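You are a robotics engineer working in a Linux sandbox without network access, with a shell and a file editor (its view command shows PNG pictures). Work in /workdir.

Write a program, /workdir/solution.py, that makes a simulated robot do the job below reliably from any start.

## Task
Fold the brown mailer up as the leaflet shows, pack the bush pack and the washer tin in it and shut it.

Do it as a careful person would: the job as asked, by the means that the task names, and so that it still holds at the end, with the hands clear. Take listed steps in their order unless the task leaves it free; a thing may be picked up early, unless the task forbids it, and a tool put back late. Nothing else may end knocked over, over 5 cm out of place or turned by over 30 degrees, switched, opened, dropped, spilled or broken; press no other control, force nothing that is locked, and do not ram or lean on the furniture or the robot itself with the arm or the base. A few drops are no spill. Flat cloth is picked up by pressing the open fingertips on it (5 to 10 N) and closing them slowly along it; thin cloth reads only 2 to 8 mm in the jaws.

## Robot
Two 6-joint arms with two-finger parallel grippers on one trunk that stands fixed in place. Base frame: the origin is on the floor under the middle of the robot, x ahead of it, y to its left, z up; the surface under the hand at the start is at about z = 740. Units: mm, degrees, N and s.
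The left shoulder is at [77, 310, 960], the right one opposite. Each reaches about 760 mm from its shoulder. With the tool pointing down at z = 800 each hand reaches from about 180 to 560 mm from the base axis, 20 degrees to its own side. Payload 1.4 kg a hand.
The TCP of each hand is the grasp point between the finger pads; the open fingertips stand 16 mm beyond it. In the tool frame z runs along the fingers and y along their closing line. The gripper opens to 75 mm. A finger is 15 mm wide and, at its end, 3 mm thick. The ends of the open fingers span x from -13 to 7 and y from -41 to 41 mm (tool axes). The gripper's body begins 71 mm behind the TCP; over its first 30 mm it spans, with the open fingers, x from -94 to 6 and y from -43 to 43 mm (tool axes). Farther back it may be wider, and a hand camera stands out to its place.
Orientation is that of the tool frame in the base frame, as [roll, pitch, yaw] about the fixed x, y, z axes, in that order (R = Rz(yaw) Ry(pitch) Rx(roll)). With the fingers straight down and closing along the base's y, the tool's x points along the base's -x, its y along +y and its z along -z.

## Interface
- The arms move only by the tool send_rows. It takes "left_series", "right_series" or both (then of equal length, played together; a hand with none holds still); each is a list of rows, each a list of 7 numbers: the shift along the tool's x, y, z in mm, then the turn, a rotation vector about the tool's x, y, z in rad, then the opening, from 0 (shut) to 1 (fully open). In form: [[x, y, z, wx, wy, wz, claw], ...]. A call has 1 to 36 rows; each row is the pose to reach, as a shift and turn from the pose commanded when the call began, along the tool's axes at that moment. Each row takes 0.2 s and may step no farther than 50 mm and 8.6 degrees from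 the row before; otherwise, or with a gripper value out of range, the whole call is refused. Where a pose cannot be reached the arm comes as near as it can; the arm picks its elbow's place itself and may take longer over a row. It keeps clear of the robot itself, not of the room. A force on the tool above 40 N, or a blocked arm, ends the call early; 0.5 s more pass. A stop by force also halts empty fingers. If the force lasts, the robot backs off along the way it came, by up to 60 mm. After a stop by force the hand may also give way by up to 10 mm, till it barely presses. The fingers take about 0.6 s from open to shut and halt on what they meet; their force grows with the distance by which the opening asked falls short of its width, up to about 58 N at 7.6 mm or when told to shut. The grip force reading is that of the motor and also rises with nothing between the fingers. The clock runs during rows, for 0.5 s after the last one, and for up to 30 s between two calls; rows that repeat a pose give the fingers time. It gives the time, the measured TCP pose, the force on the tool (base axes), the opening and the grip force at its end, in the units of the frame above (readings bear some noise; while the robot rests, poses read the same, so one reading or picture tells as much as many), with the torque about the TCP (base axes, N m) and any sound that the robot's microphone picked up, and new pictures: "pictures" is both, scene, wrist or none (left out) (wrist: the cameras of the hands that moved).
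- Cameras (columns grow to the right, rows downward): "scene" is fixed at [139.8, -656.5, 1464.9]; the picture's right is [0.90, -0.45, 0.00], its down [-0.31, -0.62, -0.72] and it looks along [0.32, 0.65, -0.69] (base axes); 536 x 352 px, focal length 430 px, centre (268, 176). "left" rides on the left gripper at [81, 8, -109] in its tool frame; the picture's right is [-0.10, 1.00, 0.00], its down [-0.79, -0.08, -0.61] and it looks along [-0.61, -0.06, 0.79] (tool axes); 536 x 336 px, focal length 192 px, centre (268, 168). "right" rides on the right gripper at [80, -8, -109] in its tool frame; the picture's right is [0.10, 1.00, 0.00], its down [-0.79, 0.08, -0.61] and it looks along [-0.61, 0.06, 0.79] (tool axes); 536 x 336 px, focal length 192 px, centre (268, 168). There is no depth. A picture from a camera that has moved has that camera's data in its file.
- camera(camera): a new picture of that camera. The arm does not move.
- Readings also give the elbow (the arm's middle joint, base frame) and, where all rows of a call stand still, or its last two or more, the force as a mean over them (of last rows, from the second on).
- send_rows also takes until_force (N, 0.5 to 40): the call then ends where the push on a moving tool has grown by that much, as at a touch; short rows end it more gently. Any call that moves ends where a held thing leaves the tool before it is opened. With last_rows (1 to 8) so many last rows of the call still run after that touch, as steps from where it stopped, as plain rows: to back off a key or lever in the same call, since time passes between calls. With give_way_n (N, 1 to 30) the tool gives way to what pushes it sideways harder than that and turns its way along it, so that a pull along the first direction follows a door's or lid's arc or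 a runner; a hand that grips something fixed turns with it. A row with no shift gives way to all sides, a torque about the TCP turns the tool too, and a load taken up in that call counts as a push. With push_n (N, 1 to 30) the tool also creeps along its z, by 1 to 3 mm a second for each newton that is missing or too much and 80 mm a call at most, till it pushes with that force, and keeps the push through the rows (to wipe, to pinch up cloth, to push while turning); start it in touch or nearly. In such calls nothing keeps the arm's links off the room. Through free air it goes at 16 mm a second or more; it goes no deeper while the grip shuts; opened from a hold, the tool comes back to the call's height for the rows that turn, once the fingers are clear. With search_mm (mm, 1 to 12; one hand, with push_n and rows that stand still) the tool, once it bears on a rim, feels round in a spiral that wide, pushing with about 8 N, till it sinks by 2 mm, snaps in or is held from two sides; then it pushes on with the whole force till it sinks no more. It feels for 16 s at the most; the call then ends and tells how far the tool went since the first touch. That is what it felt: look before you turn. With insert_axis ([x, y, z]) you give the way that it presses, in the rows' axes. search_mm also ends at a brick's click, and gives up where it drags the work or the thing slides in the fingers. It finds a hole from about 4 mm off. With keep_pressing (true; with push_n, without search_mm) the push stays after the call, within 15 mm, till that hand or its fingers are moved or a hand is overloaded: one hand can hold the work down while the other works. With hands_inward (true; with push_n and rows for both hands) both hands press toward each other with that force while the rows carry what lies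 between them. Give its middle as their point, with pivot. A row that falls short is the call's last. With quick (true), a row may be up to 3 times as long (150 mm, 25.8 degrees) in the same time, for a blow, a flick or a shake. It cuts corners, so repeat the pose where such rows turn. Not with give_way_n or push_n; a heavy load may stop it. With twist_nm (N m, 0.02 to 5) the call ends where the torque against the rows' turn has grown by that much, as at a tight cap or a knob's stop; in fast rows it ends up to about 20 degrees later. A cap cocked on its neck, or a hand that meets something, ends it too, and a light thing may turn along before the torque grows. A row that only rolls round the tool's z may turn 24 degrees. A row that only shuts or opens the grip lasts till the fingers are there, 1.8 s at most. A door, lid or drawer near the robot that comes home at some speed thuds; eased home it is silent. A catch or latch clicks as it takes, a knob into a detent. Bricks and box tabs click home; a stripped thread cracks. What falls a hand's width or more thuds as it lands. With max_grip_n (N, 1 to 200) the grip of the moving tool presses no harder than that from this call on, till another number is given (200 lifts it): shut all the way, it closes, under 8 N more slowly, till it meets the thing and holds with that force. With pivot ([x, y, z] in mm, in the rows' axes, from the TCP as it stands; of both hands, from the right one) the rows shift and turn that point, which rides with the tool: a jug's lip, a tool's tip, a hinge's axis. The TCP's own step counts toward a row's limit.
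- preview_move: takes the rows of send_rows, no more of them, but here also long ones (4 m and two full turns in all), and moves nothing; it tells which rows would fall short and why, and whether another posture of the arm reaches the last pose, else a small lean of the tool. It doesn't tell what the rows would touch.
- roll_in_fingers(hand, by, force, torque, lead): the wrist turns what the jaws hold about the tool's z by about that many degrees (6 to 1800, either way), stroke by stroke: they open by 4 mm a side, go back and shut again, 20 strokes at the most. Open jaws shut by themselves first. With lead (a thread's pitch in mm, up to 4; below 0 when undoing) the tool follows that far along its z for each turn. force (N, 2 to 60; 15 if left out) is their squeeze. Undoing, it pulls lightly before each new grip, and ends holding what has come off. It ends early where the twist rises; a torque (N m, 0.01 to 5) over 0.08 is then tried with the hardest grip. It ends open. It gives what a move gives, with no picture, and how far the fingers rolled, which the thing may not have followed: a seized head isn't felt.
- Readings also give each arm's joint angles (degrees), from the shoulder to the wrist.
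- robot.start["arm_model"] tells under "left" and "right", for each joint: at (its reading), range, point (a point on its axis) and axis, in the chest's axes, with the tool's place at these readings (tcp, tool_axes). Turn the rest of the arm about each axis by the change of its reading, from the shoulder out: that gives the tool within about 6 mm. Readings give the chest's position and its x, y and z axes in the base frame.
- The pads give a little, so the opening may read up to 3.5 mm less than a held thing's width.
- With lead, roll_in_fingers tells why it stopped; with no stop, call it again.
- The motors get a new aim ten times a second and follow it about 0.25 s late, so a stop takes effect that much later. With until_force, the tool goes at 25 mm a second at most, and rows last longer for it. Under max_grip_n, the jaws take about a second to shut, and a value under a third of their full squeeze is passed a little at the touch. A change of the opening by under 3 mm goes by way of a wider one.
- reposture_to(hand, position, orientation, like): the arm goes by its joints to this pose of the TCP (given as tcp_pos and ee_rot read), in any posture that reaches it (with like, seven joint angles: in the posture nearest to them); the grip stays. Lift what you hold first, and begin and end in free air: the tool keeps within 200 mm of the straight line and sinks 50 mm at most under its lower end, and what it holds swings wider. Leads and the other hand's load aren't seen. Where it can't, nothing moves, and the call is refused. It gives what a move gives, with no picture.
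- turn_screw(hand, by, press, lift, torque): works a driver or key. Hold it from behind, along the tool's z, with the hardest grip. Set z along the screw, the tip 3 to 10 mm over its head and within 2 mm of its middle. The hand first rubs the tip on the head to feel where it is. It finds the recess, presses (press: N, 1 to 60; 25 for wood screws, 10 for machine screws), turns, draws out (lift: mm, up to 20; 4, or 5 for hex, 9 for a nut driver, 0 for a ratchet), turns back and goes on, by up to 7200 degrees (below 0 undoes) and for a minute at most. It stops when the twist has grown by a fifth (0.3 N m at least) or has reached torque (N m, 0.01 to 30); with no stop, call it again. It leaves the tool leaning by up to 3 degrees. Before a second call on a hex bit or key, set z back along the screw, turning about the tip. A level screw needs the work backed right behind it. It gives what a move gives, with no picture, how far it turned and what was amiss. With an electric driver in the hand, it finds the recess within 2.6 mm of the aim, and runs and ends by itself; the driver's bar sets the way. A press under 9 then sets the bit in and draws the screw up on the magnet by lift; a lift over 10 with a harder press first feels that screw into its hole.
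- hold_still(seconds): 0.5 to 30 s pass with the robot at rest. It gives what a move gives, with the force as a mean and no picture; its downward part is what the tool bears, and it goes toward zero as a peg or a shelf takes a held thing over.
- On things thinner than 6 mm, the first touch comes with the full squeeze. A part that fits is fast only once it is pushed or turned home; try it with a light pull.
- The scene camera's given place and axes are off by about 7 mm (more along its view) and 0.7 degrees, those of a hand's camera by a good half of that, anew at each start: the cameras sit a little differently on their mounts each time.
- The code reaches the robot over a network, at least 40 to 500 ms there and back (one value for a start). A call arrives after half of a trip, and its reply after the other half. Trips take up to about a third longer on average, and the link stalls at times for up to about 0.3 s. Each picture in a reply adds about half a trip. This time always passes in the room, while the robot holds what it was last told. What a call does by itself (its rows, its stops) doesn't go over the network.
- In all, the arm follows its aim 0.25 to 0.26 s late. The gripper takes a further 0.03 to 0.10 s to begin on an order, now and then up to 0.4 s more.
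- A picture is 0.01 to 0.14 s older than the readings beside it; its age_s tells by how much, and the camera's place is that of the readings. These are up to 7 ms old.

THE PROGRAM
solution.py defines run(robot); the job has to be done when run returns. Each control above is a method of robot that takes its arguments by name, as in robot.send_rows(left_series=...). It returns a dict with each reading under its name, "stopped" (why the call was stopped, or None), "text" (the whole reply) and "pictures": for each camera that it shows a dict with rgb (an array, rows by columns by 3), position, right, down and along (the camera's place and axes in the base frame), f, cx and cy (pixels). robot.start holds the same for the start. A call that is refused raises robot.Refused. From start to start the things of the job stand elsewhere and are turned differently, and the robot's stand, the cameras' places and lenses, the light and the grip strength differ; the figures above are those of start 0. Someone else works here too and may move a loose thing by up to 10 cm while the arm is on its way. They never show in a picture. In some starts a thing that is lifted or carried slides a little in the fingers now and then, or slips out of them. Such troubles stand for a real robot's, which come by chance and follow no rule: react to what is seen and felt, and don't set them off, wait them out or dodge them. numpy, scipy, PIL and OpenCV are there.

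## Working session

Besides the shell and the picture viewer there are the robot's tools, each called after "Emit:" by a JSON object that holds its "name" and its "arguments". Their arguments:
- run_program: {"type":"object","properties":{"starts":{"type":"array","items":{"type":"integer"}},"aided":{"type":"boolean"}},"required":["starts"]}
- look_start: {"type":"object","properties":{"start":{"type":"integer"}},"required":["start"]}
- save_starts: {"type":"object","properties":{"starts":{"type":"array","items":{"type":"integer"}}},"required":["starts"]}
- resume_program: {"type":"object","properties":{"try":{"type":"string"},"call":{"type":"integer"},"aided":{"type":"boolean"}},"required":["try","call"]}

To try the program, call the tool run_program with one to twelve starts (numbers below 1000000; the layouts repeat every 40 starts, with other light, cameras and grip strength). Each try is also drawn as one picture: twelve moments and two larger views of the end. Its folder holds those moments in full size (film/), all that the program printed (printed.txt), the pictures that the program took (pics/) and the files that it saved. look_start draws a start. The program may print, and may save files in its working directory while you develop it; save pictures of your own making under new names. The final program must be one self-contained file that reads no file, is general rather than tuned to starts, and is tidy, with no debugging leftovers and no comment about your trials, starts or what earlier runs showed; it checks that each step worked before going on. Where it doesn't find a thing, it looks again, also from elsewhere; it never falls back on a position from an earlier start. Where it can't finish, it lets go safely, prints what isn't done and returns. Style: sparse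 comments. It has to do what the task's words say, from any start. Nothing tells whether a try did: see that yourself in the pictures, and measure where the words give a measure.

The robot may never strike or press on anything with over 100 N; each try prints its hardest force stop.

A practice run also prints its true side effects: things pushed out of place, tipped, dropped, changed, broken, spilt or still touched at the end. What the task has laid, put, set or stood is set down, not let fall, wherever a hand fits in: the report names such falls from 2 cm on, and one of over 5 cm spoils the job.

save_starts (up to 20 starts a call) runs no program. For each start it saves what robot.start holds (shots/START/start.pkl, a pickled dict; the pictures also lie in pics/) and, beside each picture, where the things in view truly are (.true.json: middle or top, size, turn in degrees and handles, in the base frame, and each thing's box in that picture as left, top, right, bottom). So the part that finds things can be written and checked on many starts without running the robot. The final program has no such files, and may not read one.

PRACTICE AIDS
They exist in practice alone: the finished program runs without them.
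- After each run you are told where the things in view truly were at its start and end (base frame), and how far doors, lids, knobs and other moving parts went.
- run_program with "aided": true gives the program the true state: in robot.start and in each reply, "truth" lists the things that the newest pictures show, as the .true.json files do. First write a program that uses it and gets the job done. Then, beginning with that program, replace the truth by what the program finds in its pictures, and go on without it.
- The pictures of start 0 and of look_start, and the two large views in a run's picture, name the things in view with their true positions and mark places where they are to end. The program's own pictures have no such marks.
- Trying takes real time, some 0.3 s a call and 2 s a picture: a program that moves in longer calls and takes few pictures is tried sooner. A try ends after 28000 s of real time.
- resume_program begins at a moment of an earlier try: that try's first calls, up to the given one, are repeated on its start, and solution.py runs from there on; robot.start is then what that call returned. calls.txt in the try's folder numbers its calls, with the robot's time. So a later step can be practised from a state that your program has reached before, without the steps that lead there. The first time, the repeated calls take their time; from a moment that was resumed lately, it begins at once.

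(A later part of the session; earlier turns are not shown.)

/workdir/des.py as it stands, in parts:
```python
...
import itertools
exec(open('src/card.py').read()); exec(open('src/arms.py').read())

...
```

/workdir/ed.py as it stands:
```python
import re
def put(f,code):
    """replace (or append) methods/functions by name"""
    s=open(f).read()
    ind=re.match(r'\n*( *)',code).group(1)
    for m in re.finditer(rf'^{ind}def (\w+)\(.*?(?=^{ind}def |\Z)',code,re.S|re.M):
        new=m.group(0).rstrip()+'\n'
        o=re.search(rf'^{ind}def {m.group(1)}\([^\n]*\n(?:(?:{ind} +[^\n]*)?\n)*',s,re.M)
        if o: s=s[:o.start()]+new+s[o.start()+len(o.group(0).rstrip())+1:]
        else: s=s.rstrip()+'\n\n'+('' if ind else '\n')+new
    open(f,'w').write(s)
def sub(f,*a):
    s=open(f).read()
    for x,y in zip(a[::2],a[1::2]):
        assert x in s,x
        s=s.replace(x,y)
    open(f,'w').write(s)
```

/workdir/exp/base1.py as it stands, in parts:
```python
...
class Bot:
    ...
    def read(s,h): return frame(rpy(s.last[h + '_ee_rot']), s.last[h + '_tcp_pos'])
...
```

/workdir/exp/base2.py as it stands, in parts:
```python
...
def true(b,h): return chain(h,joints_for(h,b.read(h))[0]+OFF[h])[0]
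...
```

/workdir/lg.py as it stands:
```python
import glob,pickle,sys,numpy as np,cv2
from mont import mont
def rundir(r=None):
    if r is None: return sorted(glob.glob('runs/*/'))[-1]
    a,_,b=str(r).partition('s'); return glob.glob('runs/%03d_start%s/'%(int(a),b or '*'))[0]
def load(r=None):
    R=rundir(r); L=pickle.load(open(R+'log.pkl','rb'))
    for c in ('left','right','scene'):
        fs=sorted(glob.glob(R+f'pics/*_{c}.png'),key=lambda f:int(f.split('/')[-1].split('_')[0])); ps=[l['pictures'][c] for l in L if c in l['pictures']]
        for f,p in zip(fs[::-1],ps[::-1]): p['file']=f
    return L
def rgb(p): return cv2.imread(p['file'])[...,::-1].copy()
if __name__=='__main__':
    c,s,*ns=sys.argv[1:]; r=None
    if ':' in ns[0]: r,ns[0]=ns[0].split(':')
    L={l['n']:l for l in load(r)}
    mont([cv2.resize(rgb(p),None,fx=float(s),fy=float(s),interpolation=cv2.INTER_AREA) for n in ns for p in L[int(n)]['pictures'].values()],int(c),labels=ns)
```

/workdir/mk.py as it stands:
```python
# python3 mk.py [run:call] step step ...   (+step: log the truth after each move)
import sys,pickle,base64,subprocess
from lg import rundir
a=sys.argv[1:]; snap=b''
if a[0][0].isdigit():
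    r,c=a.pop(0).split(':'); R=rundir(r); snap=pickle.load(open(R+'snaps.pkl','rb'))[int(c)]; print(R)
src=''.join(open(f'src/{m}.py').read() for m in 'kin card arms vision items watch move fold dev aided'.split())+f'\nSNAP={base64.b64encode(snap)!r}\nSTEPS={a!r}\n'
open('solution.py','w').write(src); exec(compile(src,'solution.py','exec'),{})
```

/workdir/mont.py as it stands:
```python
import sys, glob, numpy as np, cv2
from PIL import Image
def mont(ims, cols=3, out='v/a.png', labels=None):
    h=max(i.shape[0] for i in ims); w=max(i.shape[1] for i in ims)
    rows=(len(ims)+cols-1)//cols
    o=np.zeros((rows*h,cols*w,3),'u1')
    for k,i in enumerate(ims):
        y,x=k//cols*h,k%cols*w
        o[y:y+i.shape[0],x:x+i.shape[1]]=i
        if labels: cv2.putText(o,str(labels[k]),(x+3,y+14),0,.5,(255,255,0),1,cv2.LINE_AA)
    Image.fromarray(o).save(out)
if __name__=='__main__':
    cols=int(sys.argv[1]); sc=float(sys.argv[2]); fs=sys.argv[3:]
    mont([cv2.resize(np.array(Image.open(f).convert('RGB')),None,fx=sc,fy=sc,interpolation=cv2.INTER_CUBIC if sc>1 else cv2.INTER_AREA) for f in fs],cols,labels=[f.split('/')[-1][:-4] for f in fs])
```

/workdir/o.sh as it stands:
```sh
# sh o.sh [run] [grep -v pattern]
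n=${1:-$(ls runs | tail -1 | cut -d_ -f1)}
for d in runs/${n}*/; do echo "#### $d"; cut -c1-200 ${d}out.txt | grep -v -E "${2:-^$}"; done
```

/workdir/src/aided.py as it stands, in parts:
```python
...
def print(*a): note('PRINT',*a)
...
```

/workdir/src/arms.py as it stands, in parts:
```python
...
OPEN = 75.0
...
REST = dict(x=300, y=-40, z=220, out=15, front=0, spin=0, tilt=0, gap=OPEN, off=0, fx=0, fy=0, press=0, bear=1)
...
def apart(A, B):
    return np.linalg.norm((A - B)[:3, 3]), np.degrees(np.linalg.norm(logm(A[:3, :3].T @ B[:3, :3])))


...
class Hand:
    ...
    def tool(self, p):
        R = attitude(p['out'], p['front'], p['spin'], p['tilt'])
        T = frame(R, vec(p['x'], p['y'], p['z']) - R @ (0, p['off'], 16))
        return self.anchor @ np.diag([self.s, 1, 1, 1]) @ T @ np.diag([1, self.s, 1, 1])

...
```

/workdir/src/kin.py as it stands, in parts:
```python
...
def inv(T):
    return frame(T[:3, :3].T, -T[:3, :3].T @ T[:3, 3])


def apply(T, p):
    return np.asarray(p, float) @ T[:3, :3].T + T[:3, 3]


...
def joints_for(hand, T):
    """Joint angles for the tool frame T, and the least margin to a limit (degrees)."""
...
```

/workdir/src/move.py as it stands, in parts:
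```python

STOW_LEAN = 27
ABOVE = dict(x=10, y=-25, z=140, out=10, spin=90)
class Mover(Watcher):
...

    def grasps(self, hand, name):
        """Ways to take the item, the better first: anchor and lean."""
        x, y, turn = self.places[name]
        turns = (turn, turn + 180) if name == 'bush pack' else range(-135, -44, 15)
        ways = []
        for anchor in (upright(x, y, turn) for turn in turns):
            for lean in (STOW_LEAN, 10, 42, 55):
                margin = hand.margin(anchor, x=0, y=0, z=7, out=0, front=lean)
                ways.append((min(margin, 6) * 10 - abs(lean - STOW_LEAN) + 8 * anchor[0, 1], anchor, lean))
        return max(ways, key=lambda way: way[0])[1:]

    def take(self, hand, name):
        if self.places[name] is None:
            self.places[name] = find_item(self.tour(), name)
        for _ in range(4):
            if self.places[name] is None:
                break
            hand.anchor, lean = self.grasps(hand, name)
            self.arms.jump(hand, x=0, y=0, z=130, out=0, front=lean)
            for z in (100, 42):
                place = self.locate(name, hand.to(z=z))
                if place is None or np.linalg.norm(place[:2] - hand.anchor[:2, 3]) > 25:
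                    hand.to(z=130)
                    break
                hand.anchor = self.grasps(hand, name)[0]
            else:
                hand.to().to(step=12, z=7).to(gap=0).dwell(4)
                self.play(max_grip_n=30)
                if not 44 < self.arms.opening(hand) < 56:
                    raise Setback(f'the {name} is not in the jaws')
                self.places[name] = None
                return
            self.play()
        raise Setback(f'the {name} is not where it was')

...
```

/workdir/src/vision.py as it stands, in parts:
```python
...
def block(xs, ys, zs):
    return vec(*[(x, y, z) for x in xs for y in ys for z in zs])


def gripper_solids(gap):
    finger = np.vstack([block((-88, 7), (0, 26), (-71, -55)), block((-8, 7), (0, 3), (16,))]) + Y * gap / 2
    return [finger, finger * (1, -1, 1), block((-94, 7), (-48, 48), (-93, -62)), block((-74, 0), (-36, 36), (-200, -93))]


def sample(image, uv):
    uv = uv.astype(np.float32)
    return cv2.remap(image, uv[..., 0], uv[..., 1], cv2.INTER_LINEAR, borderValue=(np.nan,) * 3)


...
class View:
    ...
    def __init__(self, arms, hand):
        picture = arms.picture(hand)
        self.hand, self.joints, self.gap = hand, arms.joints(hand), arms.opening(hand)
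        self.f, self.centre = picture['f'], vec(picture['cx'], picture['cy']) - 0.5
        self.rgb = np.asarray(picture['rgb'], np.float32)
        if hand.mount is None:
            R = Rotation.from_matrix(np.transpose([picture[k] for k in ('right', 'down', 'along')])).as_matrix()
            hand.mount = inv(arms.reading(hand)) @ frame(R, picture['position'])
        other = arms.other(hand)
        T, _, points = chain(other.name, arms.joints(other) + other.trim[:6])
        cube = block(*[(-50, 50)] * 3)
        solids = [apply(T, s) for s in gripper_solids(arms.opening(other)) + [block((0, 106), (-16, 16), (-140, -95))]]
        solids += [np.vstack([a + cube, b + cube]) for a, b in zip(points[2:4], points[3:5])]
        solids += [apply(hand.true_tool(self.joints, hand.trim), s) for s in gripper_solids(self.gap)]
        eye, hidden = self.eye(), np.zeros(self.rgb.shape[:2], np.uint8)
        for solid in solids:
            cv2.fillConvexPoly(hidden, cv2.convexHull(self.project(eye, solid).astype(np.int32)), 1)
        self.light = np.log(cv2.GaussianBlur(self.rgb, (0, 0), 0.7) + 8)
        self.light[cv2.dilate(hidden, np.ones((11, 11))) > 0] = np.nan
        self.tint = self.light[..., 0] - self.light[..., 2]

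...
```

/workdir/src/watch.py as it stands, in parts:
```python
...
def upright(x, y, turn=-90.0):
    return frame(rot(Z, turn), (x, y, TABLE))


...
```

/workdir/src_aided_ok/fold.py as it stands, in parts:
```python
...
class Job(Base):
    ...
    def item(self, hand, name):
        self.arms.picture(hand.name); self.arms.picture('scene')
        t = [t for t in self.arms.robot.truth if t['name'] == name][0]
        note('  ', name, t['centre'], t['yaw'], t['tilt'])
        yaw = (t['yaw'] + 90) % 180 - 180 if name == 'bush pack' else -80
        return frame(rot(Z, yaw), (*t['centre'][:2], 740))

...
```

```bash
cd /workdir && sh o.sh
```

```text
#### runs/043_start1/
== survey() @ 0 t 0
33 calib 0.95  | err [283,-109,-134]
== +lay_out() @ 34 t 35
38 bush pack False [222,126,750,-102,0]
  39 (284.3 -110.7 -0.3 y-134.1 t0)  | l e[0,0,0] F[-2,0,-2] op75
PRINT While trying to move the bush pack out of the way: the bush pack is not where it was
  40 (284.3 -110.7 -0.3 y-134.1 t0)  | l e[0,0,0] F[-1,0,-2] op75
  41 (284.3 -110.6 -0.2 y-134.0 t0)  | l e[0,0,-1] F[0,0,-2] op75
77 bush pack False [222,126,750,-102,0]
  78 (284.3 -110.7 -0.3 y-134.1 t0)  | l e[-1,0,-1] F[0,1,-3] op75
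PRINT While trying to move the bush pack out of the way: the bush pack is not where it was
  79 (284.3 -110.7 -0.3 y-134.1 t0)  | l e[-1,0,-1] F[0,0,-2] op75
  80 (284.3 -110.6 -0.2 y-134.0 t0)  | l e[0,0,-1] F[-1,0,-1] op75
116 bush pack False [222,126,750,-102,0]
  117 (284.3 -110.7 -0.3 y-134.1 t0)  | l e[0,-1,-1] F[1,0,-2] op75
PRINT While trying to move the bush pack out of the way: the bush pack is not where it was
  118 (284.3 -110.7 -0.3 y-134.1 t0)  | l e[0,-1,0] F[1,1,-1] op75
  119 (284.3 -110.6 -0.2 y-134.0 t0)  | l e[0,0,-1] F[1,1,-3] op75
155 bush pack False [222,126,750,-102,0]
  156 (284.3 -110.7 -0.3 y-134.1 t0)  | l e[-1,-1,-1] F[1,0,-2] op75
PRINT While trying to move the bush pack out of the way: the bush pack is not where it was
  157 (284.3 -110.7 -0.3 y-134.1 t0)  | l e[-1,-1,-1] F[1,0,-1] op75
  158 (284.3 -110.6 -0.2 y-134.0 t0)  | l e[1,-2,-2] F[1,0,-2] op75
194 bush pack False [222,126,750,-102,0]
  195 (284.3 -110.7 -0.3 y-134.1 t0)  | l e[0,-1,-1] F[0,0,-3] op75
PRINT While trying to move the bush pack out of the way: the bush pack is not where it was
  196 (284.3 -110.7 -0.3 y-134.1 t0)  | l e[0,-1,-1] F[0,0,-1] op75
  197 (284.3 -110.6 -0.2 y-134.0 t0)  | l e[0,-1,-1] F[-2,0,0] op75
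FAILED Unfinished('move the bush pack out of the way')
#### runs/043_start28/
== survey() @ 0 t 0
33 calib 0.98  | err [499,-271,-214]
== +lay_out() @ 34 t 37
38 bush pack [570,98,75] [582,97,750,75,0]
41 bush pack [568,100,75] [582,97,750,75,0]
  42 (505.9 -272.0 -0.1 y146.4 t0)  | l e[-1,10,11] F[0,-6,10] op0
PRINT While trying to move the bush pack out of the way: the bush pack is not in the jaws
  43 (505.9 -272.0 -0.1 y146.4 t0)  | l e[-3,11,11] F[-1,2,11] op20
  44 (505.9 -272.0 -0.1 y146.4 t0)  | l e[-1,0,-2] F[-1,7,-1] op20
49 bush pack [578,104,70] [589,100,750,72,0]
52 bush pack [576,104,70] [589,100,750,72,0]
  53 (505.9 -272.0 -0.1 y146.4 t0)  | l e[-1,10,11] F[1,2,10] op0
PRINT While trying to move the bush pack out of the way: the bush pack is not in the jaws
  54 (505.9 -272.0 -0.1 y146.4 t0)  | l e[-1,10,11] F[0,0,9] op20
  55 (505.9 -272.0 -0.1 y146.4 t0)  | l e[1,2,-1] F[0,7,-2] op20
60 bush pack [582,98,74] [593,95,750,73,0]
63 bush pack [580,98,72] [593,95,750,73,0]
  64 (505.9 -272.0 -0.1 y146.4 t0)  | l e[0,9,11] F[-1,1,9] op0
PRINT While trying to move the bush pack out of the way: the bush pack is not in the jaws
  65 (505.9 -272.0 -0.1 y146.4 t0)  | l e[-1,10,11] F[0,2,9] op20
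  66 (505.9 -272.0 -0.1 y146.4 t0)  | l e[0,1,-1] F[-1,6,-2] op20
71 bush pack [586,94,75] [598,91,750,75,0]
74 bush pack [584,92,75] [598,91,750,75,0]
  75 (506.0 -272.0 -0.2 y146.3 t0)  | l e[-1,9,10] F[-1,0,8] op0
PRINT While trying to move the bush pack out of the way: the bush pack is not in the jaws
  76 (506.0 -272.0 -0.2 y146.3 t0)  | l e[-2,10,11] F[-1,2,10] op20
  77 (505.9 -272.0 -0.1 y146.4 t0)  | l e[0,1,-2] F[0,6,-2] op20
82 bush pack [594,98,70] [607,97,750,73,0]
85 bush pack [594,102,72] [607,97,750,73,0]
  86 (505.9 -272.0 -0.1 y146.4 t0)  | l e[0,0,3] F[0,3,3] op74
PRINT While trying to move the bush pack out of the way: the bush pack is not in the jaws
  87 (505.9 -272.0 -0.1 y146.4 t0)  | l e[0,-1,2] F[0,1,1] op75
  88 (505.9 -272.0 -0.1 y146.4 t0)  | l e[-1,2,-2] F[0,8,-1] op75
FAILED Unfinished('move the bush pack out of the way')
```

```bash
cd /workdir && python3 lg.py 3 1 43s1:38 39 && cp v/a.png v/b.png && python3 lg.py 3 1 43s28:38 41 42 && python3 -c "
import cv2,numpy as np
a=cv2.imread('v/a.png');b=cv2.imread('v/b.png');cv2.imwrite('v/a.png',np.vstack([b,a]))"
```

```text
Traceback (most recent call last):
  File "/workdir/lg.py", line 17, in <module>
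    mont([cv2.resize(rgb(p),None,fx=float(s),fy=float(s),interpolation=cv2.INTER_AREA) for n in ns for p in L[int(n)]['pictures'].values()],int(c),labels=ns)
    ~~~~^^^^^^^^^^^^^^^^^^^^^^^^^^^^^^^^^^^^^^^^^^^^^^^^^^^^^^^^^^^^^^^^^^^^^^^^^^^^^^^^^^^^^^^^^^^^^^^^^^^^^^^^^^^^^^^^^^^^^^^^^^^^^^^^^^^^^^^^^^^^^^^^^^^^^
  File "/workdir/mont.py", line 10, in mont
    if labels: cv2.putText(o,str(labels[k]),(x+3,y+14),0,.5,(255,255,0),1,cv2.LINE_AA)
                                 ~~~~~~^^^
IndexError: list index out of range
```

View /workdir/v/a.png

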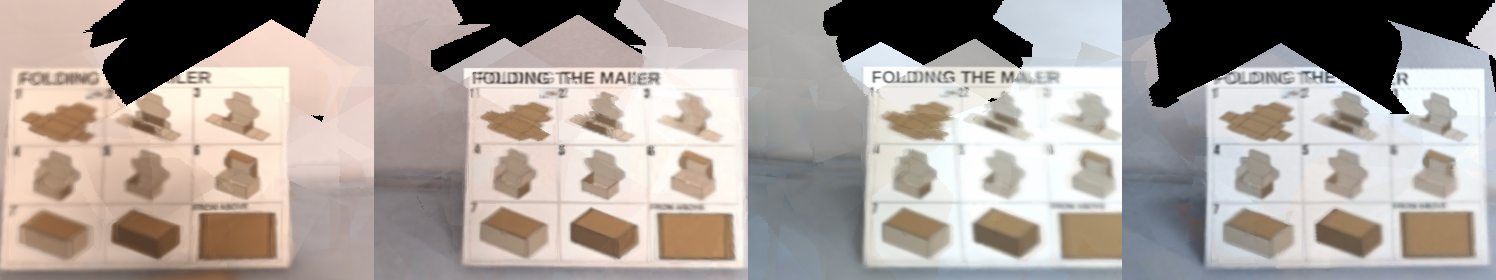

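```bash
cd /workdir && python3 - <<'EOF'
s=open('lg.py').read(); s=s[:s.index("if __name__")]+'''if __name__=='__main__':
    c,s,*ns=sys.argv[1:]; L=None; ims=[]; lab=[]
    for n in ns:
        if ':' in n or L is None:
            r,_,n=n.rpartition(':'); L={l['n']:l for l in load(r or None)}
        cam=n.lstrip('0123456789')
        for k,p in L[int(n.rstrip('lrs'))]['pictures'].items():
            if not cam or k[0] in cam: ims.append(cv2.resize(rgb(p)[:336],None,fx=float(s),fy=float(s),interpolation=cv2.INTER_AREA)); lab.append(n)
    mont(ims,int(c),labels=lab)
'''
open('lg.py','w').write(s)
EOF
python3 lg.py 3 .9 43s1:38 39 43s28:38 41 42l
```

```text
(no output)
```

View /workdir/v/a.png

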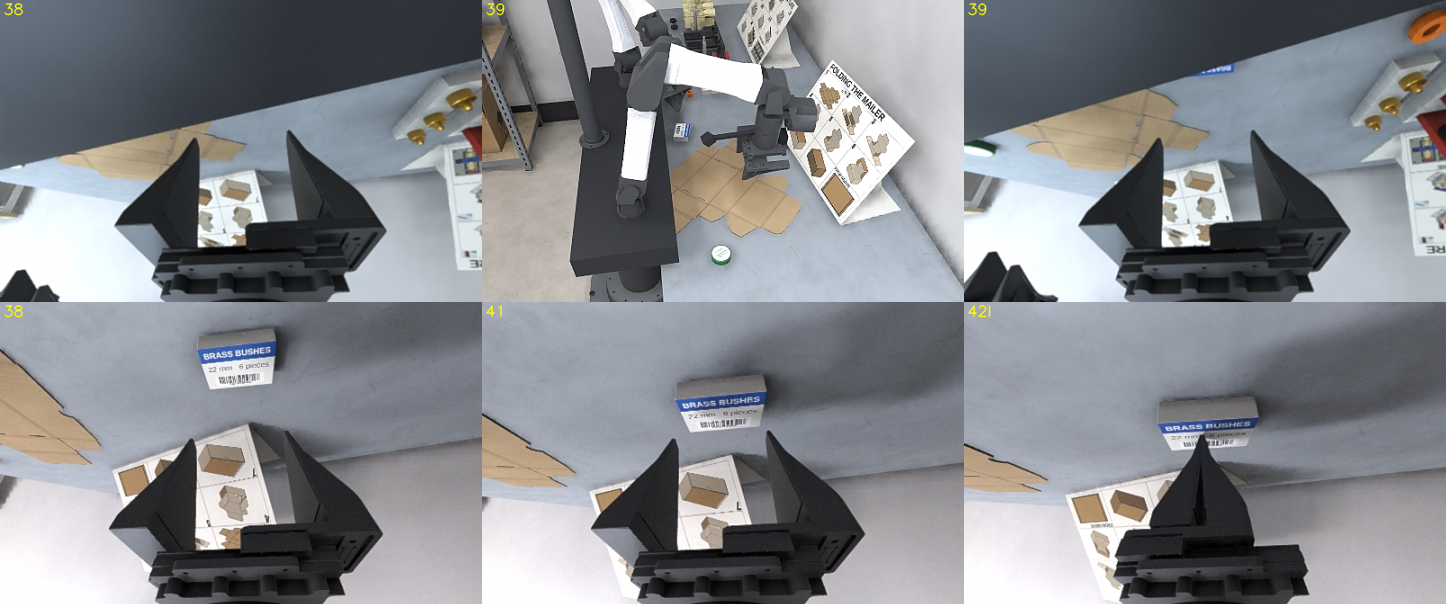

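```bash
cd /workdir && python3 - <<'EOF'
from ed import *
import re
s=open('src/arms.py').read(); s=re.sub(r'^    def margin\([^\n]*\n(?:(?:     +[^\n]*)?\n)*','',s,flags=re.M); open('src/arms.py','w').write(s)
sub('src/vision.py',"def sample(",'''CAMERA_SOLID = block((0, 106), (-16, 16), (-140, -95))


def sample(''',"[block((0, 106), (-16, 16), (-140, -95))]]","[CAMERA_SOLID]]")
sub('src/move.py',"def grasps","def grasp","self.grasps(hand, name)[0]","self.grasp(hand, name, (lean,), hand.anchor)[0]","self.grasps(hand, name)","self.grasp(hand, name, (STOW_LEAN, 12, -5, 42, 55), self.bench)","STOW_LEAN = 27","TRUNK_X = 150\nSTOW_LEAN = 27")
put('src/move.py','''
    def grasp(self, hand, name, leans, like):
        """The best anchor and lean for taking the item."""
        x, y, turn = self.places[name]

        def merit(way):
            anchor, lean = way
            T = anchor @ inv(hand.anchor) @ hand.tool(dict(REST, x=0, y=0, z=7, out=0, front=lean))
            body, camera = apply(T, np.vstack(gripper_solids(OPEN))), apply(T, CAMERA_SOLID)
            room = min(p[0] for p in (*body, *camera) if p[2] < 915) - TRUNK_X
            astray = np.linalg.norm(self.bare - camera.mean(0)[:2], axis=1).min()
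            return (20 * min(joints_for(hand.name, T)[1], room / 3, 6) - abs(lean - STOW_LEAN) - astray / 3
                    - apart(anchor, like)[1] / 4)

        turns = (turn - 90, turn + 90) if name == 'bush pack' else range(-180, 1, 15)
        return max(((upright(x, y, turn), lean) for turn in turns for lean in leans), key=merit)
''')
sub('src/move.py',"        for _ in range(4):\n            if self.places","        for _ in range(4):\n            if self.places")
EOF
python3 mk.py 'survey()' '+lay_out()' 'study()' 'look(L,R)' 'look(L)' 'look(R)'
```

```text
(no output)
```

Emit:
{"name": "run_program", "arguments": {"starts": [1,28], "aided": true}}

```text
start 1: the program ran to its end; ended at 178 s after 182 calls; force stops 0; side effects: none; picture: runs/044_start1/film.png
truly, at the start (base frame, mm): brown mailer middle [284.0, -111.0, 741.0], turned -134.0 degrees; bush pack middle [222.0, 126.0, 750.0], turned -102.0 degrees; brown mailer inside top [287.0, -113.0, 743.0], turned -134.0 degrees; washer tin middle [271.0, -397.0, 749.0], turned -153.0 degrees; brown mailer left front ear middle [299.0, 27.0, 741.0], turned to -0.0 degrees (shut 90.0, open 0.0); brown mailer right lid wing middle [337.0, -303.0, 741.0], turned to 0.0 degrees (shut 90.0, open 0.0); brown mailer right back ear middle [270.0, -248.0, 741.0], turned to 0.0 degrees (shut 90.0, open 0.0); brown mailer front wall middle [222.0, -51.0, 741.0], turned to 0.0 degrees (shut 90.0, open 0.0); brown mailer left outer wall middle [368.0, -24.0, 741.0], turned to -0.0 degrees (shut 90.0, open 0.0); brown mailer left wall top middle [393.0, 2.0, 741.0], turned to 0.0 degrees (shut 90.0, open 0.0); brown mailer right wall top middle [175.0, -223.0, 741.0], turned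 to 0.0 degrees (shut 90.0, open 0.0); brown mailer left inner wall middle [418.0, 27.0, 741.0], turned to 0.0 degrees (shut 90.0, open 0.0); brown mailer right inner wall middle [151.0, -249.0, 741.0], turned to 0.0 degrees (shut 90.0, open 0.0); brown mailer right outer wall middle [200.0, -198.0, 741.0], turned to -0.0 degrees (shut 90.0, open 0.0); brown mailer lid middle [407.0, -230.0, 741.0], turned to -0.0 degrees (shut 90.0, open 0.0); brown mailer back wall middle [347.0, -171.0, 741.0], turned to -0.0 degrees (shut 90.0, open 0.0)
truly, at the end (base frame, mm): brown mailer middle [284.0, -111.0, 741.0], turned -134.0 degrees; bush pack middle [222.0, 126.0, 750.0], turned -102.0 degrees; brown mailer inside top [287.0, -113.0, 743.0], turned -134.0 degrees; washer tin middle [271.0, -397.0, 749.0], turned -153.0 degrees; test nipple middle [342.0, 380.0, 766.0], turned -90.0 degrees; test nipple middle [390.0, 380.0, 766.0], turned -90.0 degrees; brown mailer right lid wing middle [337.0, -303.0, 741.0], turned to 0.0 degrees (shut 90.0, open 0.0); test nipple middle [438.0, 380.0, 766.0], turned -90.0 degrees; blanking slide middle [389.0, 465.0, 799.0], turned -90.0 degrees; sealing sleeve middle [273.0, 360.0, 749.0], turned -90.0 degrees; nipple holder middle [390.0, 380.0, 750.0], turned -90.0 degrees; brown mailer right back ear middle [270.0, -248.0, 741.0], turned to 0.0 degrees (shut 90.0, open 0.0); brown mailer lid middle [407.0, -230.0, 741.0], turned to -0.0 degrees (shut 90.0, open 0.0); blanking slide middle [437.0, 465.0, 799.0], turned -90.0 degrees; brown mailer tuck flap middle [466.0, -286.0, 741.0], turned to -0.0 degrees (shut 90.0, open 0.0); sealing sleeve middle [269.0, 420.0, 749.0], turned -90.0 degrees
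truly, parts that move: brown mailer left front ear turns from 90 (shut) to 0 (open) degrees: -0 at the start, -0 to -0 on the way, -0 at the end; brown mailer right lid wing turns from 90 (shut) to 0 (open) degrees: 0 at the start, 0 to 0 on the way, 0 at the end; brown mailer right back ear turns from 90 (shut) to 0 (open) degrees: 0 at the start, 0 to 0 on the way, 0 at the end; brown mailer front wall turns from 90 (shut) to 0 (open) degrees: 0 at the start, 0 to 0 on the way, 0 at the end; brown mailer left outer wall turns from 90 (shut) to 0 (open) degrees: -0 at the start, -0 to -0 on the way, -0 at the end; brown mailer left wall top turns from 90 (shut) to 0 (open) degrees: 0 at the start, 0 to 0 on the way, 0 at the end; brown mailer right wall top turns from 90 (shut) to 0 (open) degrees: 0 at the start, 0 to 0 on the way, 0 at the end; brown mailer left inner wall turns from 90 (shut) to 0 (open) degrees: 0 at the start, 0 to 0 on the way, 0 at the end

start 28: the program ran to its end; ended at 45 s after 40 calls; force stops 2, the hardest at 40 N; side effects: none; picture: runs/044_start28/film.png
truly, at the start (base frame, mm): brown mailer middle [506.0, -272.0, 741.0], turned 146.0 degrees; bush pack middle [582.0, 97.0, 750.0], turned 75.0 degrees; brown mailer inside top [504.0, -275.0, 743.0], turned 146.0 degrees; washer tin middle [596.0, -527.0, 749.0], turned 149.0 degrees; sealing sleeve middle [423.0, 360.0, 749.0], turned -90.0 degrees; sealing sleeve middle [419.0, 420.0, 749.0], turned -90.0 degrees; blanking slide middle [491.0, 465.0, 799.0], turned -90.0 degrees; sealing sleeve middle [423.0, 480.0, 749.0], turned -90.0 degrees; test nipple middle [492.0, 380.0, 766.0], turned -90.0 degrees; blanking slide middle [539.0, 465.0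, 799.0], turned -90.0 degrees; test nipple middle [540.0, 380.0, 766.0], turned -90.0 degrees; nipple holder middle [540.0, 380.0, 750.0], turned -90.0 degrees; brown mailer tuck flap middle [366.0, -482.0, 741.0], turned to -0.0 degrees (shut 90.0, open 0.0); slide holder middle [540.0, 465.0, 755.0], turned -90.0 degrees; brown mailer right lid wing middle [327.0, -359.0, 741.0], turned to 0.0 degrees (shut 90.0, open 0.0); blanking slide middle [587.0, 465.0, 799.0], turned -90.0 degrees
truly, at the end (base frame, mm): brown mailer middle [506.0, -272.0, 741.0], turned 146.0 degrees; bush pack middle [582.0, 97.0, 750.0], turned 75.0 degrees; brown mailer inside top [504.0, -275.0, 743.0], turned 146.0 degrees; washer tin middle [596.0, -527.0, 749.0], turned 149.0 degrees; brown mailer right back ear middle [368.0, -283.0, 741.0], turned to 0.0 degrees (shut 90.0, open 0.0); brown mailer right lid wing middle [327.0, -359.0, 741.0], turned to 0.0 degrees (shut 90.0, open 0.0); brown mailer right outer wall middle [405.0, -205.0, 741.0], turned to -0.0 degrees (shut 90.0, open 0.0); brown mailer right wall top middle [375.0, -185.0, 741.0], turned to 0.0 degrees (shut 90.0, open 0.0); brown mailer back wall middle [458.0, -344.0, 741.0], turned to -0.0 degrees (shut 90.0, open 0.0); brown mailer lid middle [411.0, -415.0, 741.0], turned to -0.0 degrees (shut 90.0, open 0.0); brown mailer right front ear middle [463.0, -141.0, 741.0], turned to -0.0 degrees (shut 90.0, open 0.0); brown mailer right inner wall middle [346.0, -166.0, 741.0], turned to 0.0 degrees (shut 90.0, open 0.0); test nipple middle [540.0, 380.0, 766.0], turned -90.0 degrees; test nipple middle [588.0, 380.0, 766.0], turned -90.0 degrees; nipple holder middle [540.0, 380.0, 750.0], turned -90.0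 degrees; test nipple middle [492.0, 380.0, 766.0], turned -90.0 degrees
truly, parts that move: brown mailer tuck flap turns from 90 (shut) to 0 (open) degrees: -0 at the start, -0 to -0 on the way, -0 at the end; brown mailer right lid wing turns from 90 (shut) to 0 (open) degrees: 0 at the start, 0 to 0 on the way, 0 at the end; brown mailer right back ear turns from 90 (shut) to 0 (open) degrees: 0 at the start, 0 to 0 on the way, 0 at the end; brown mailer right outer wall turns from 90 (shut) to 0 (open) degrees: -0 at the start, -0 to -0 on the way, -0 at the end; brown mailer right wall top turns from 90 (shut) to 0 (open) degrees: 0 at the start, 0 to 0 on the way, 0 at the end; brown mailer back wall turns from 90 (shut) to 0 (open) degrees: -0 at the start, -0 to -0 on the way, -0 at the end; brown mailer lid turns from 90 (shut) to 0 (open) degrees: -0 at the start, -0 to -0 on the way, -0 at the end; brown mailer right inner wall turns from 90 (shut) to 0 (open) degrees: 0 at the start, 0 to 0 on the way, 0 at the end
```

```bash
cd /workdir && sh o.sh
```

```text
#### runs/044_start1/
== survey() @ 0 t 0
33 calib 0.96  | err [282,-110,-134]
== +lay_out() @ 34 t 34
38 bush pack [224,124,258] [222,126,750,-102,0]
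41 bush pack False [222,126,750,-102,0]
  42 (284.3 -110.7 -0.3 y-134.1 t0)  | l e[-1,0,0] F[0,1,-2] op75
PRINT While trying to move the bush pack out of the way: the bush pack is not where it was
  43 (284.3 -110.7 -0.3 y-134.1 t0)  | l e[-1,0,0] F[1,0,-2] op75
  44 (284.3 -110.7 -0.2 y-134.1 t0)  | l e[0,2,0] F[-1,3,-2] op75
80 bush pack [224,122,256] [222,126,750,-102,0]
83 bush pack False [222,126,750,-102,0]
  84 (284.3 -110.7 -0.3 y-134.1 t0)  | l e[0,-1,-1] F[-1,-1,-2] op75
PRINT While trying to move the bush pack out of the way: the bush pack is not where it was
  85 (284.3 -110.7 -0.3 y-134.1 t0)  | l e[0,-1,-1] F[1,0,-3] op75
  86 (284.3 -110.7 -0.2 y-134.1 t0)  | l e[0,1,1] F[-1,1,-1] op75
122 bush pack [224,122,258] [222,126,750,-102,0]
  ! 123 left hand out of reach, approached as far as the arm can: row 2 (row 2: the arm would meet the robot's body; short by 15.0 mm and 0.0 degrees)
125 bush pack [222,120,258] [222,126,750,-102,0]
  ! 126 left hand out of reach, approached as far as the arm can: row 2 (row 2: the arm would meet the robot's body; short by 12.0 mm and 0.0 degrees)
  126 (284.3 -110.7 -0.3 y-134.1 t0)  | l e[-1,3,50] F[-1,-1,-1] op75
PRINT While trying to move the bush pack out of the way: the bush pack is not in the jaws
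  127 (284.3 -110.7 -0.3 y-134.1 t0)  | l e[-1,3,50] F[1,-1,0] op75
  128 (284.3 -110.7 -0.2 y-134.1 t0)  | l e[0,3,48] F[0,-1,-3] op75
133 bush pack [224,122,258] [222,126,750,-102,0]
136 bush pack False [222,126,750,-102,0]
  137 (284.3 -110.7 -0.3 y-134.1 t0)  | l e[0,-1,-1] F[0,-1,-3] op75
PRINT While trying to move the bush pack out of the way: the bush pack is not where it was
  138 (284.3 -110.7 -0.3 y-134.1 t0)  | l e[0,-1,0] F[1,-1,-1] op75
  139 (284.3 -110.7 -0.2 y-134.1 t0)  | l e[0,2,0] F[1,-2,-1] op75
175 bush pack [224,122,256] [222,126,750,-102,0]
178 bush pack False [222,126,750,-102,0]
  179 (284.3 -110.7 -0.3 y-134.1 t0)  | l e[-1,-1,-1] F[0,0,-2] op75
PRINT While trying to move the bush pack out of the way: the bush pack is not where it was
  180 (284.3 -110.7 -0.3 y-134.1 t0)  | l e[-1,-1,0] F[2,-1,0] op75
  181 (284.3 -110.7 -0.2 y-134.1 t0)  | l e[0,1,0] F[-2,2,-1] op75
FAILED Unfinished('move the bush pack out of the way')
#### runs/044_start28/
== survey() @ 0 t 0
33 calib 0.98  | err [499,-271,-214]
== +lay_out() @ 34 t 37
38 bush pack [588,86,76] [582,97,750,75,0]
  ! 39 left hand out of reach, approached as far as the arm can: row 2 (row 2: the arm can't take that pose from this posture; short by 18.0 mm and 0.0 degrees) | stops so far: 1, the hardest at 40 N 
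PRINT While trying to move the bush pack out of the way: stopped in row 2 (left hand): the force on the tool passed its limit at 40 N (the readings are from after the stop); the commanded pose is now 
  ! 40 stops so far: 2, the hardest at 40 N | stopped in row 3 (left hand): the force on the tool passed its limit at 40 N (the readings are from after the stop); the commanded pose is now the measure
FAILED Setback('stopped in row 3 (left hand): the force on the tool passed its limit at 40 N (the readings are from after the stop); the commanded pose is now the measured one')
```

```bash
cd /workdir && python3 lg.py 3 .9 44s1:38 41 44s28:38 && python3 - <<'EOF'
from lg import *
L=load('44s28')
for l in L[36:41]: print(l['n'],l['call'],{k:np.round(v).tolist() for k,v in l['args'].items() if k in('position','orientation','like')},l.get('left_joint angles'),l.get('left_tcp_pos'),l.get('left_wrist_force'))
import cv2
a=cv2.imread('v/a.png'); f=sorted(glob.glob('runs/044_start28/film/*'))[-1]; b=cv2.imread(f); b=cv2.resize(b,None,fx=a.shape[0]/b.shape[0],fy=a.shape[0]/b.shape[0]); cv2.imwrite('v/a.png',np.hstack([a,b]))
EOF
```

```text
36 send_rows {} [16.2, 71.2, 0.0, 21.3, 76.6, 60.7, -84.6] [584.7, 103.0, 858.1] [-4.7, -0.5, -1.9]
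37 hold_still {} [16.2, 71.2, 0.0, 21.2, 76.6, 60.7, -84.6] [584.8, 103.0, 858.1] [-4.9, 0.0, -1.7]
38 camera {} None None None
39 send_rows {} [16.5, 76.3, 0.0, 22.8, 76.2, 61.0, -83.2] [568.2, 105.2, 803.0] [0.2, 0.7, -2.5]
40 send_rows {} [16.8, 76.6, 0.0, 23.0, 76.0, 60.8, -82.9] [565.9, 102.9, 799.5] [-2.2, 0.5, -3.3]
```

View /workdir/v/a.png

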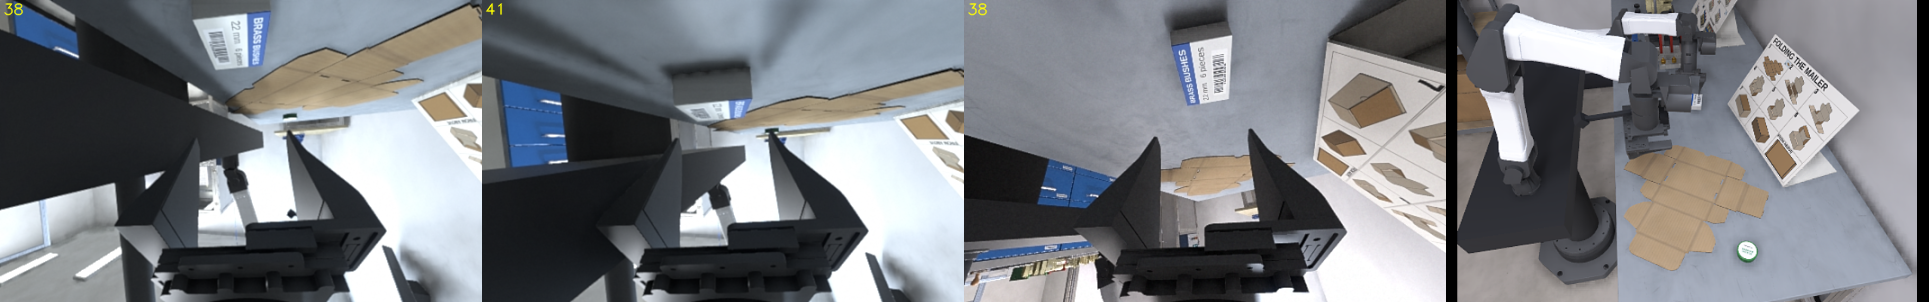

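```bash
cd /workdir && cat > lay.py <<'EOF'
import json,glob,numpy as np
def layout(s):
    T={}
    for f in glob.glob(f'shots/{s}/pics/*.true.json'):
        for t in json.load(open(f))['things']: T.setdefault(t['name'],[]).append(t)
    return T
if __name__=='__main__':
  for s in range(40):
    T=layout(s); o=[]
    for n,y in (('brown mailer',0),('bush pack',300),('washer tin',-300)):
        if n in T:
            t=T[n][0]; d=np.array(t['centre'][:2])-(60,y); o.append('%4d %4d %4d'%(*t['centre'][:2],t['yaw'])+(' r%d'%np.hypot(*d) if y else '')+(' a%3d'%((t['yaw']-np.degrees(np.arctan2(d[1],d[0]))+90)%180-90) if y>0 else ''))
        else: o.append('-')
    print(s,*o,T.get('nipple holder',[{}])[0].get('centre',''),sep=' | ')
EOF
python3 lay.py
```

```text
0 |  353  -37 -116 |  569  317  159 r509 a-22 |  455 -371 -141 r401 | [490.0, 530.0, 750.0]
1 |  284 -111 -134 |  222  126 -102 r237 a-54 |  271 -397 -153 r232 | 
2 |  366   70  -85 |  457  306  161 r397 a-19 |  386 -215 -164 r336 | 
3 |  445  -16  -63 |  500  292  149 r440 a-29 |  390 -335  -16 r331 | 
4 |  393  182 -166 |  536  402  158 r486 a-34 |  515 -189 -135 r468 | 
5 |  330  -11  -64 |  325  300  105 r265 a-75 |  344 -364   86 r291 | 
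6 |  345 -165   -9 |  417  262 -114 r359 a 72 |  368 -505   47 r369 | [390.0, 380.0, 750.0]
7 |  438  -77  -79 |  518  252 -142 r460 a 43 |  665 -246  -48 r607 | [540.0, 480.0, 750.0]
8 |  503   37 -155 |  499  349  -74 r441 a-80 |  348 -228  165 r296 | 
9 |  440 -103   -8 |  332  187  151 r294 a -6 |  656 -267  -63 r596 | 
10 |  490 -132  135 |  318  158  128 r294 a-23 |  517 -446  -19 r479 | 
11 |  429   74 -138 |  359  296  -64 r299 a-63 |  521 -303  -68 r461 | 
12 |  484  -98 -114 |  589  303  168 r529 a-12 |  511 -383  114 r458 | 
13 |  413   30 -120 |  579  247 -175 r521 a 10 |  516 -239   93 r460 | [540.0, 530.0, 750.0]
14 |  291    4  -79 |  410  208  133 r361 a-32 |  440 -287  -15 r380 | [390.0, 530.0, 750.0]
15 |  404 -160 -119 |  576  223  -73 r521 a-64 |  640 -422  -32 r592 | [540.0, 380.0, 750.0]
16 |  350  -84  -17 |  433  222  -28 r381 a-16 |  454 -382 -115 r402 | [440.0, 430.0, 750.0]
17 |  360  -62  -83 |  585  103  161 r560 a  1 |  510 -297 -113 r450 | 
18 |  284    2  -84 |  451  213 -164 r400 a 28 |  397 -256  -68 r339 | 
19 |  364   47  -93 |  583  243  -69 r526 a-62 |  488 -148 -103 r454 | [490.0, 530.0, 750.0]
20 |  369 -107  -51 |  466  240  -92 r410 a-83 |  345 -332   38 r286 | 
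21 |  431   77  -27 |  391  364   27 r337 a 16 |  426 -265  108 r367 | 
22 |  332  -12 -161 |  410  193   14 r365 a 30 |  256 -363  156 r205 | 
23 |  471   49 -147 |  334  475   52 r325 a 19 |  502 -260 -100 r443 | 
24 |  522    9  129 |  535  319  118 r475 a-64 |  624 -246  139 r566 | [590.0, 580.0, 750.0]
25 |  419  144 -158 |  445  482   53 r425 a 27 |  393 -243  172 r337 | 
26 |  451   27 -126 |  636  383  -70 r581 a-78 |  502 -244   80 r445 | [540.0, 580.0, 750.0]
27 |  455 -140  -58 |  394  203 -142 r347 a 54 |  535 -483  -84 r509 | 
28 |  506 -272  146 |  582   97   75 r560 a-83 |  596 -527  149 r582 | [540.0, 380.0, 750.0]
29 |  469  156  174 |  384  404  -17 r340 a-34 |  653 -224   97 r597 | 
30 |  318   77 -113 |  378  347  -16 r321 a-24 |  341 -208   66 r295 | 
31 |  396   80  139 |  411  294    4 r351 a  4 |  391 -323 -137 r331 | [440.0, 530.0, 750.0]
32 |  450 -125   24 |  443  304   71 r383 a 70 |  427 -416 -143 r384 | 
33 |  446  -77  -61 |  541  206 -167 r490 a 24 |  679 -288   81 r619 | [590.0, 430.0, 750.0]
34 |  500  -83 -125 |  564  276 -171 r504 a 11 |  495 -358   36 r438 | [590.0, 380.0, 750.0]
35 |  355  -35 -109 |  398  272   45 r339 a 49 |  367 -345  -25 r310 | 
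36 |  358  -69  -33 |  425  271  -76 r366 a-71 |  309 -300  120 r249 | 
37 |  458   37 -107 |  557  354   61 r499 a 54 |  543 -224   77 r488 | 
38 |  462   -3  -23 |  359  292  -33 r299 a-31 |  512 -347  -53 r454 | 
39 |  432  118   -8 |  599  381  -66 r545 a-74 |  311 -242 -154 r257 | 
```

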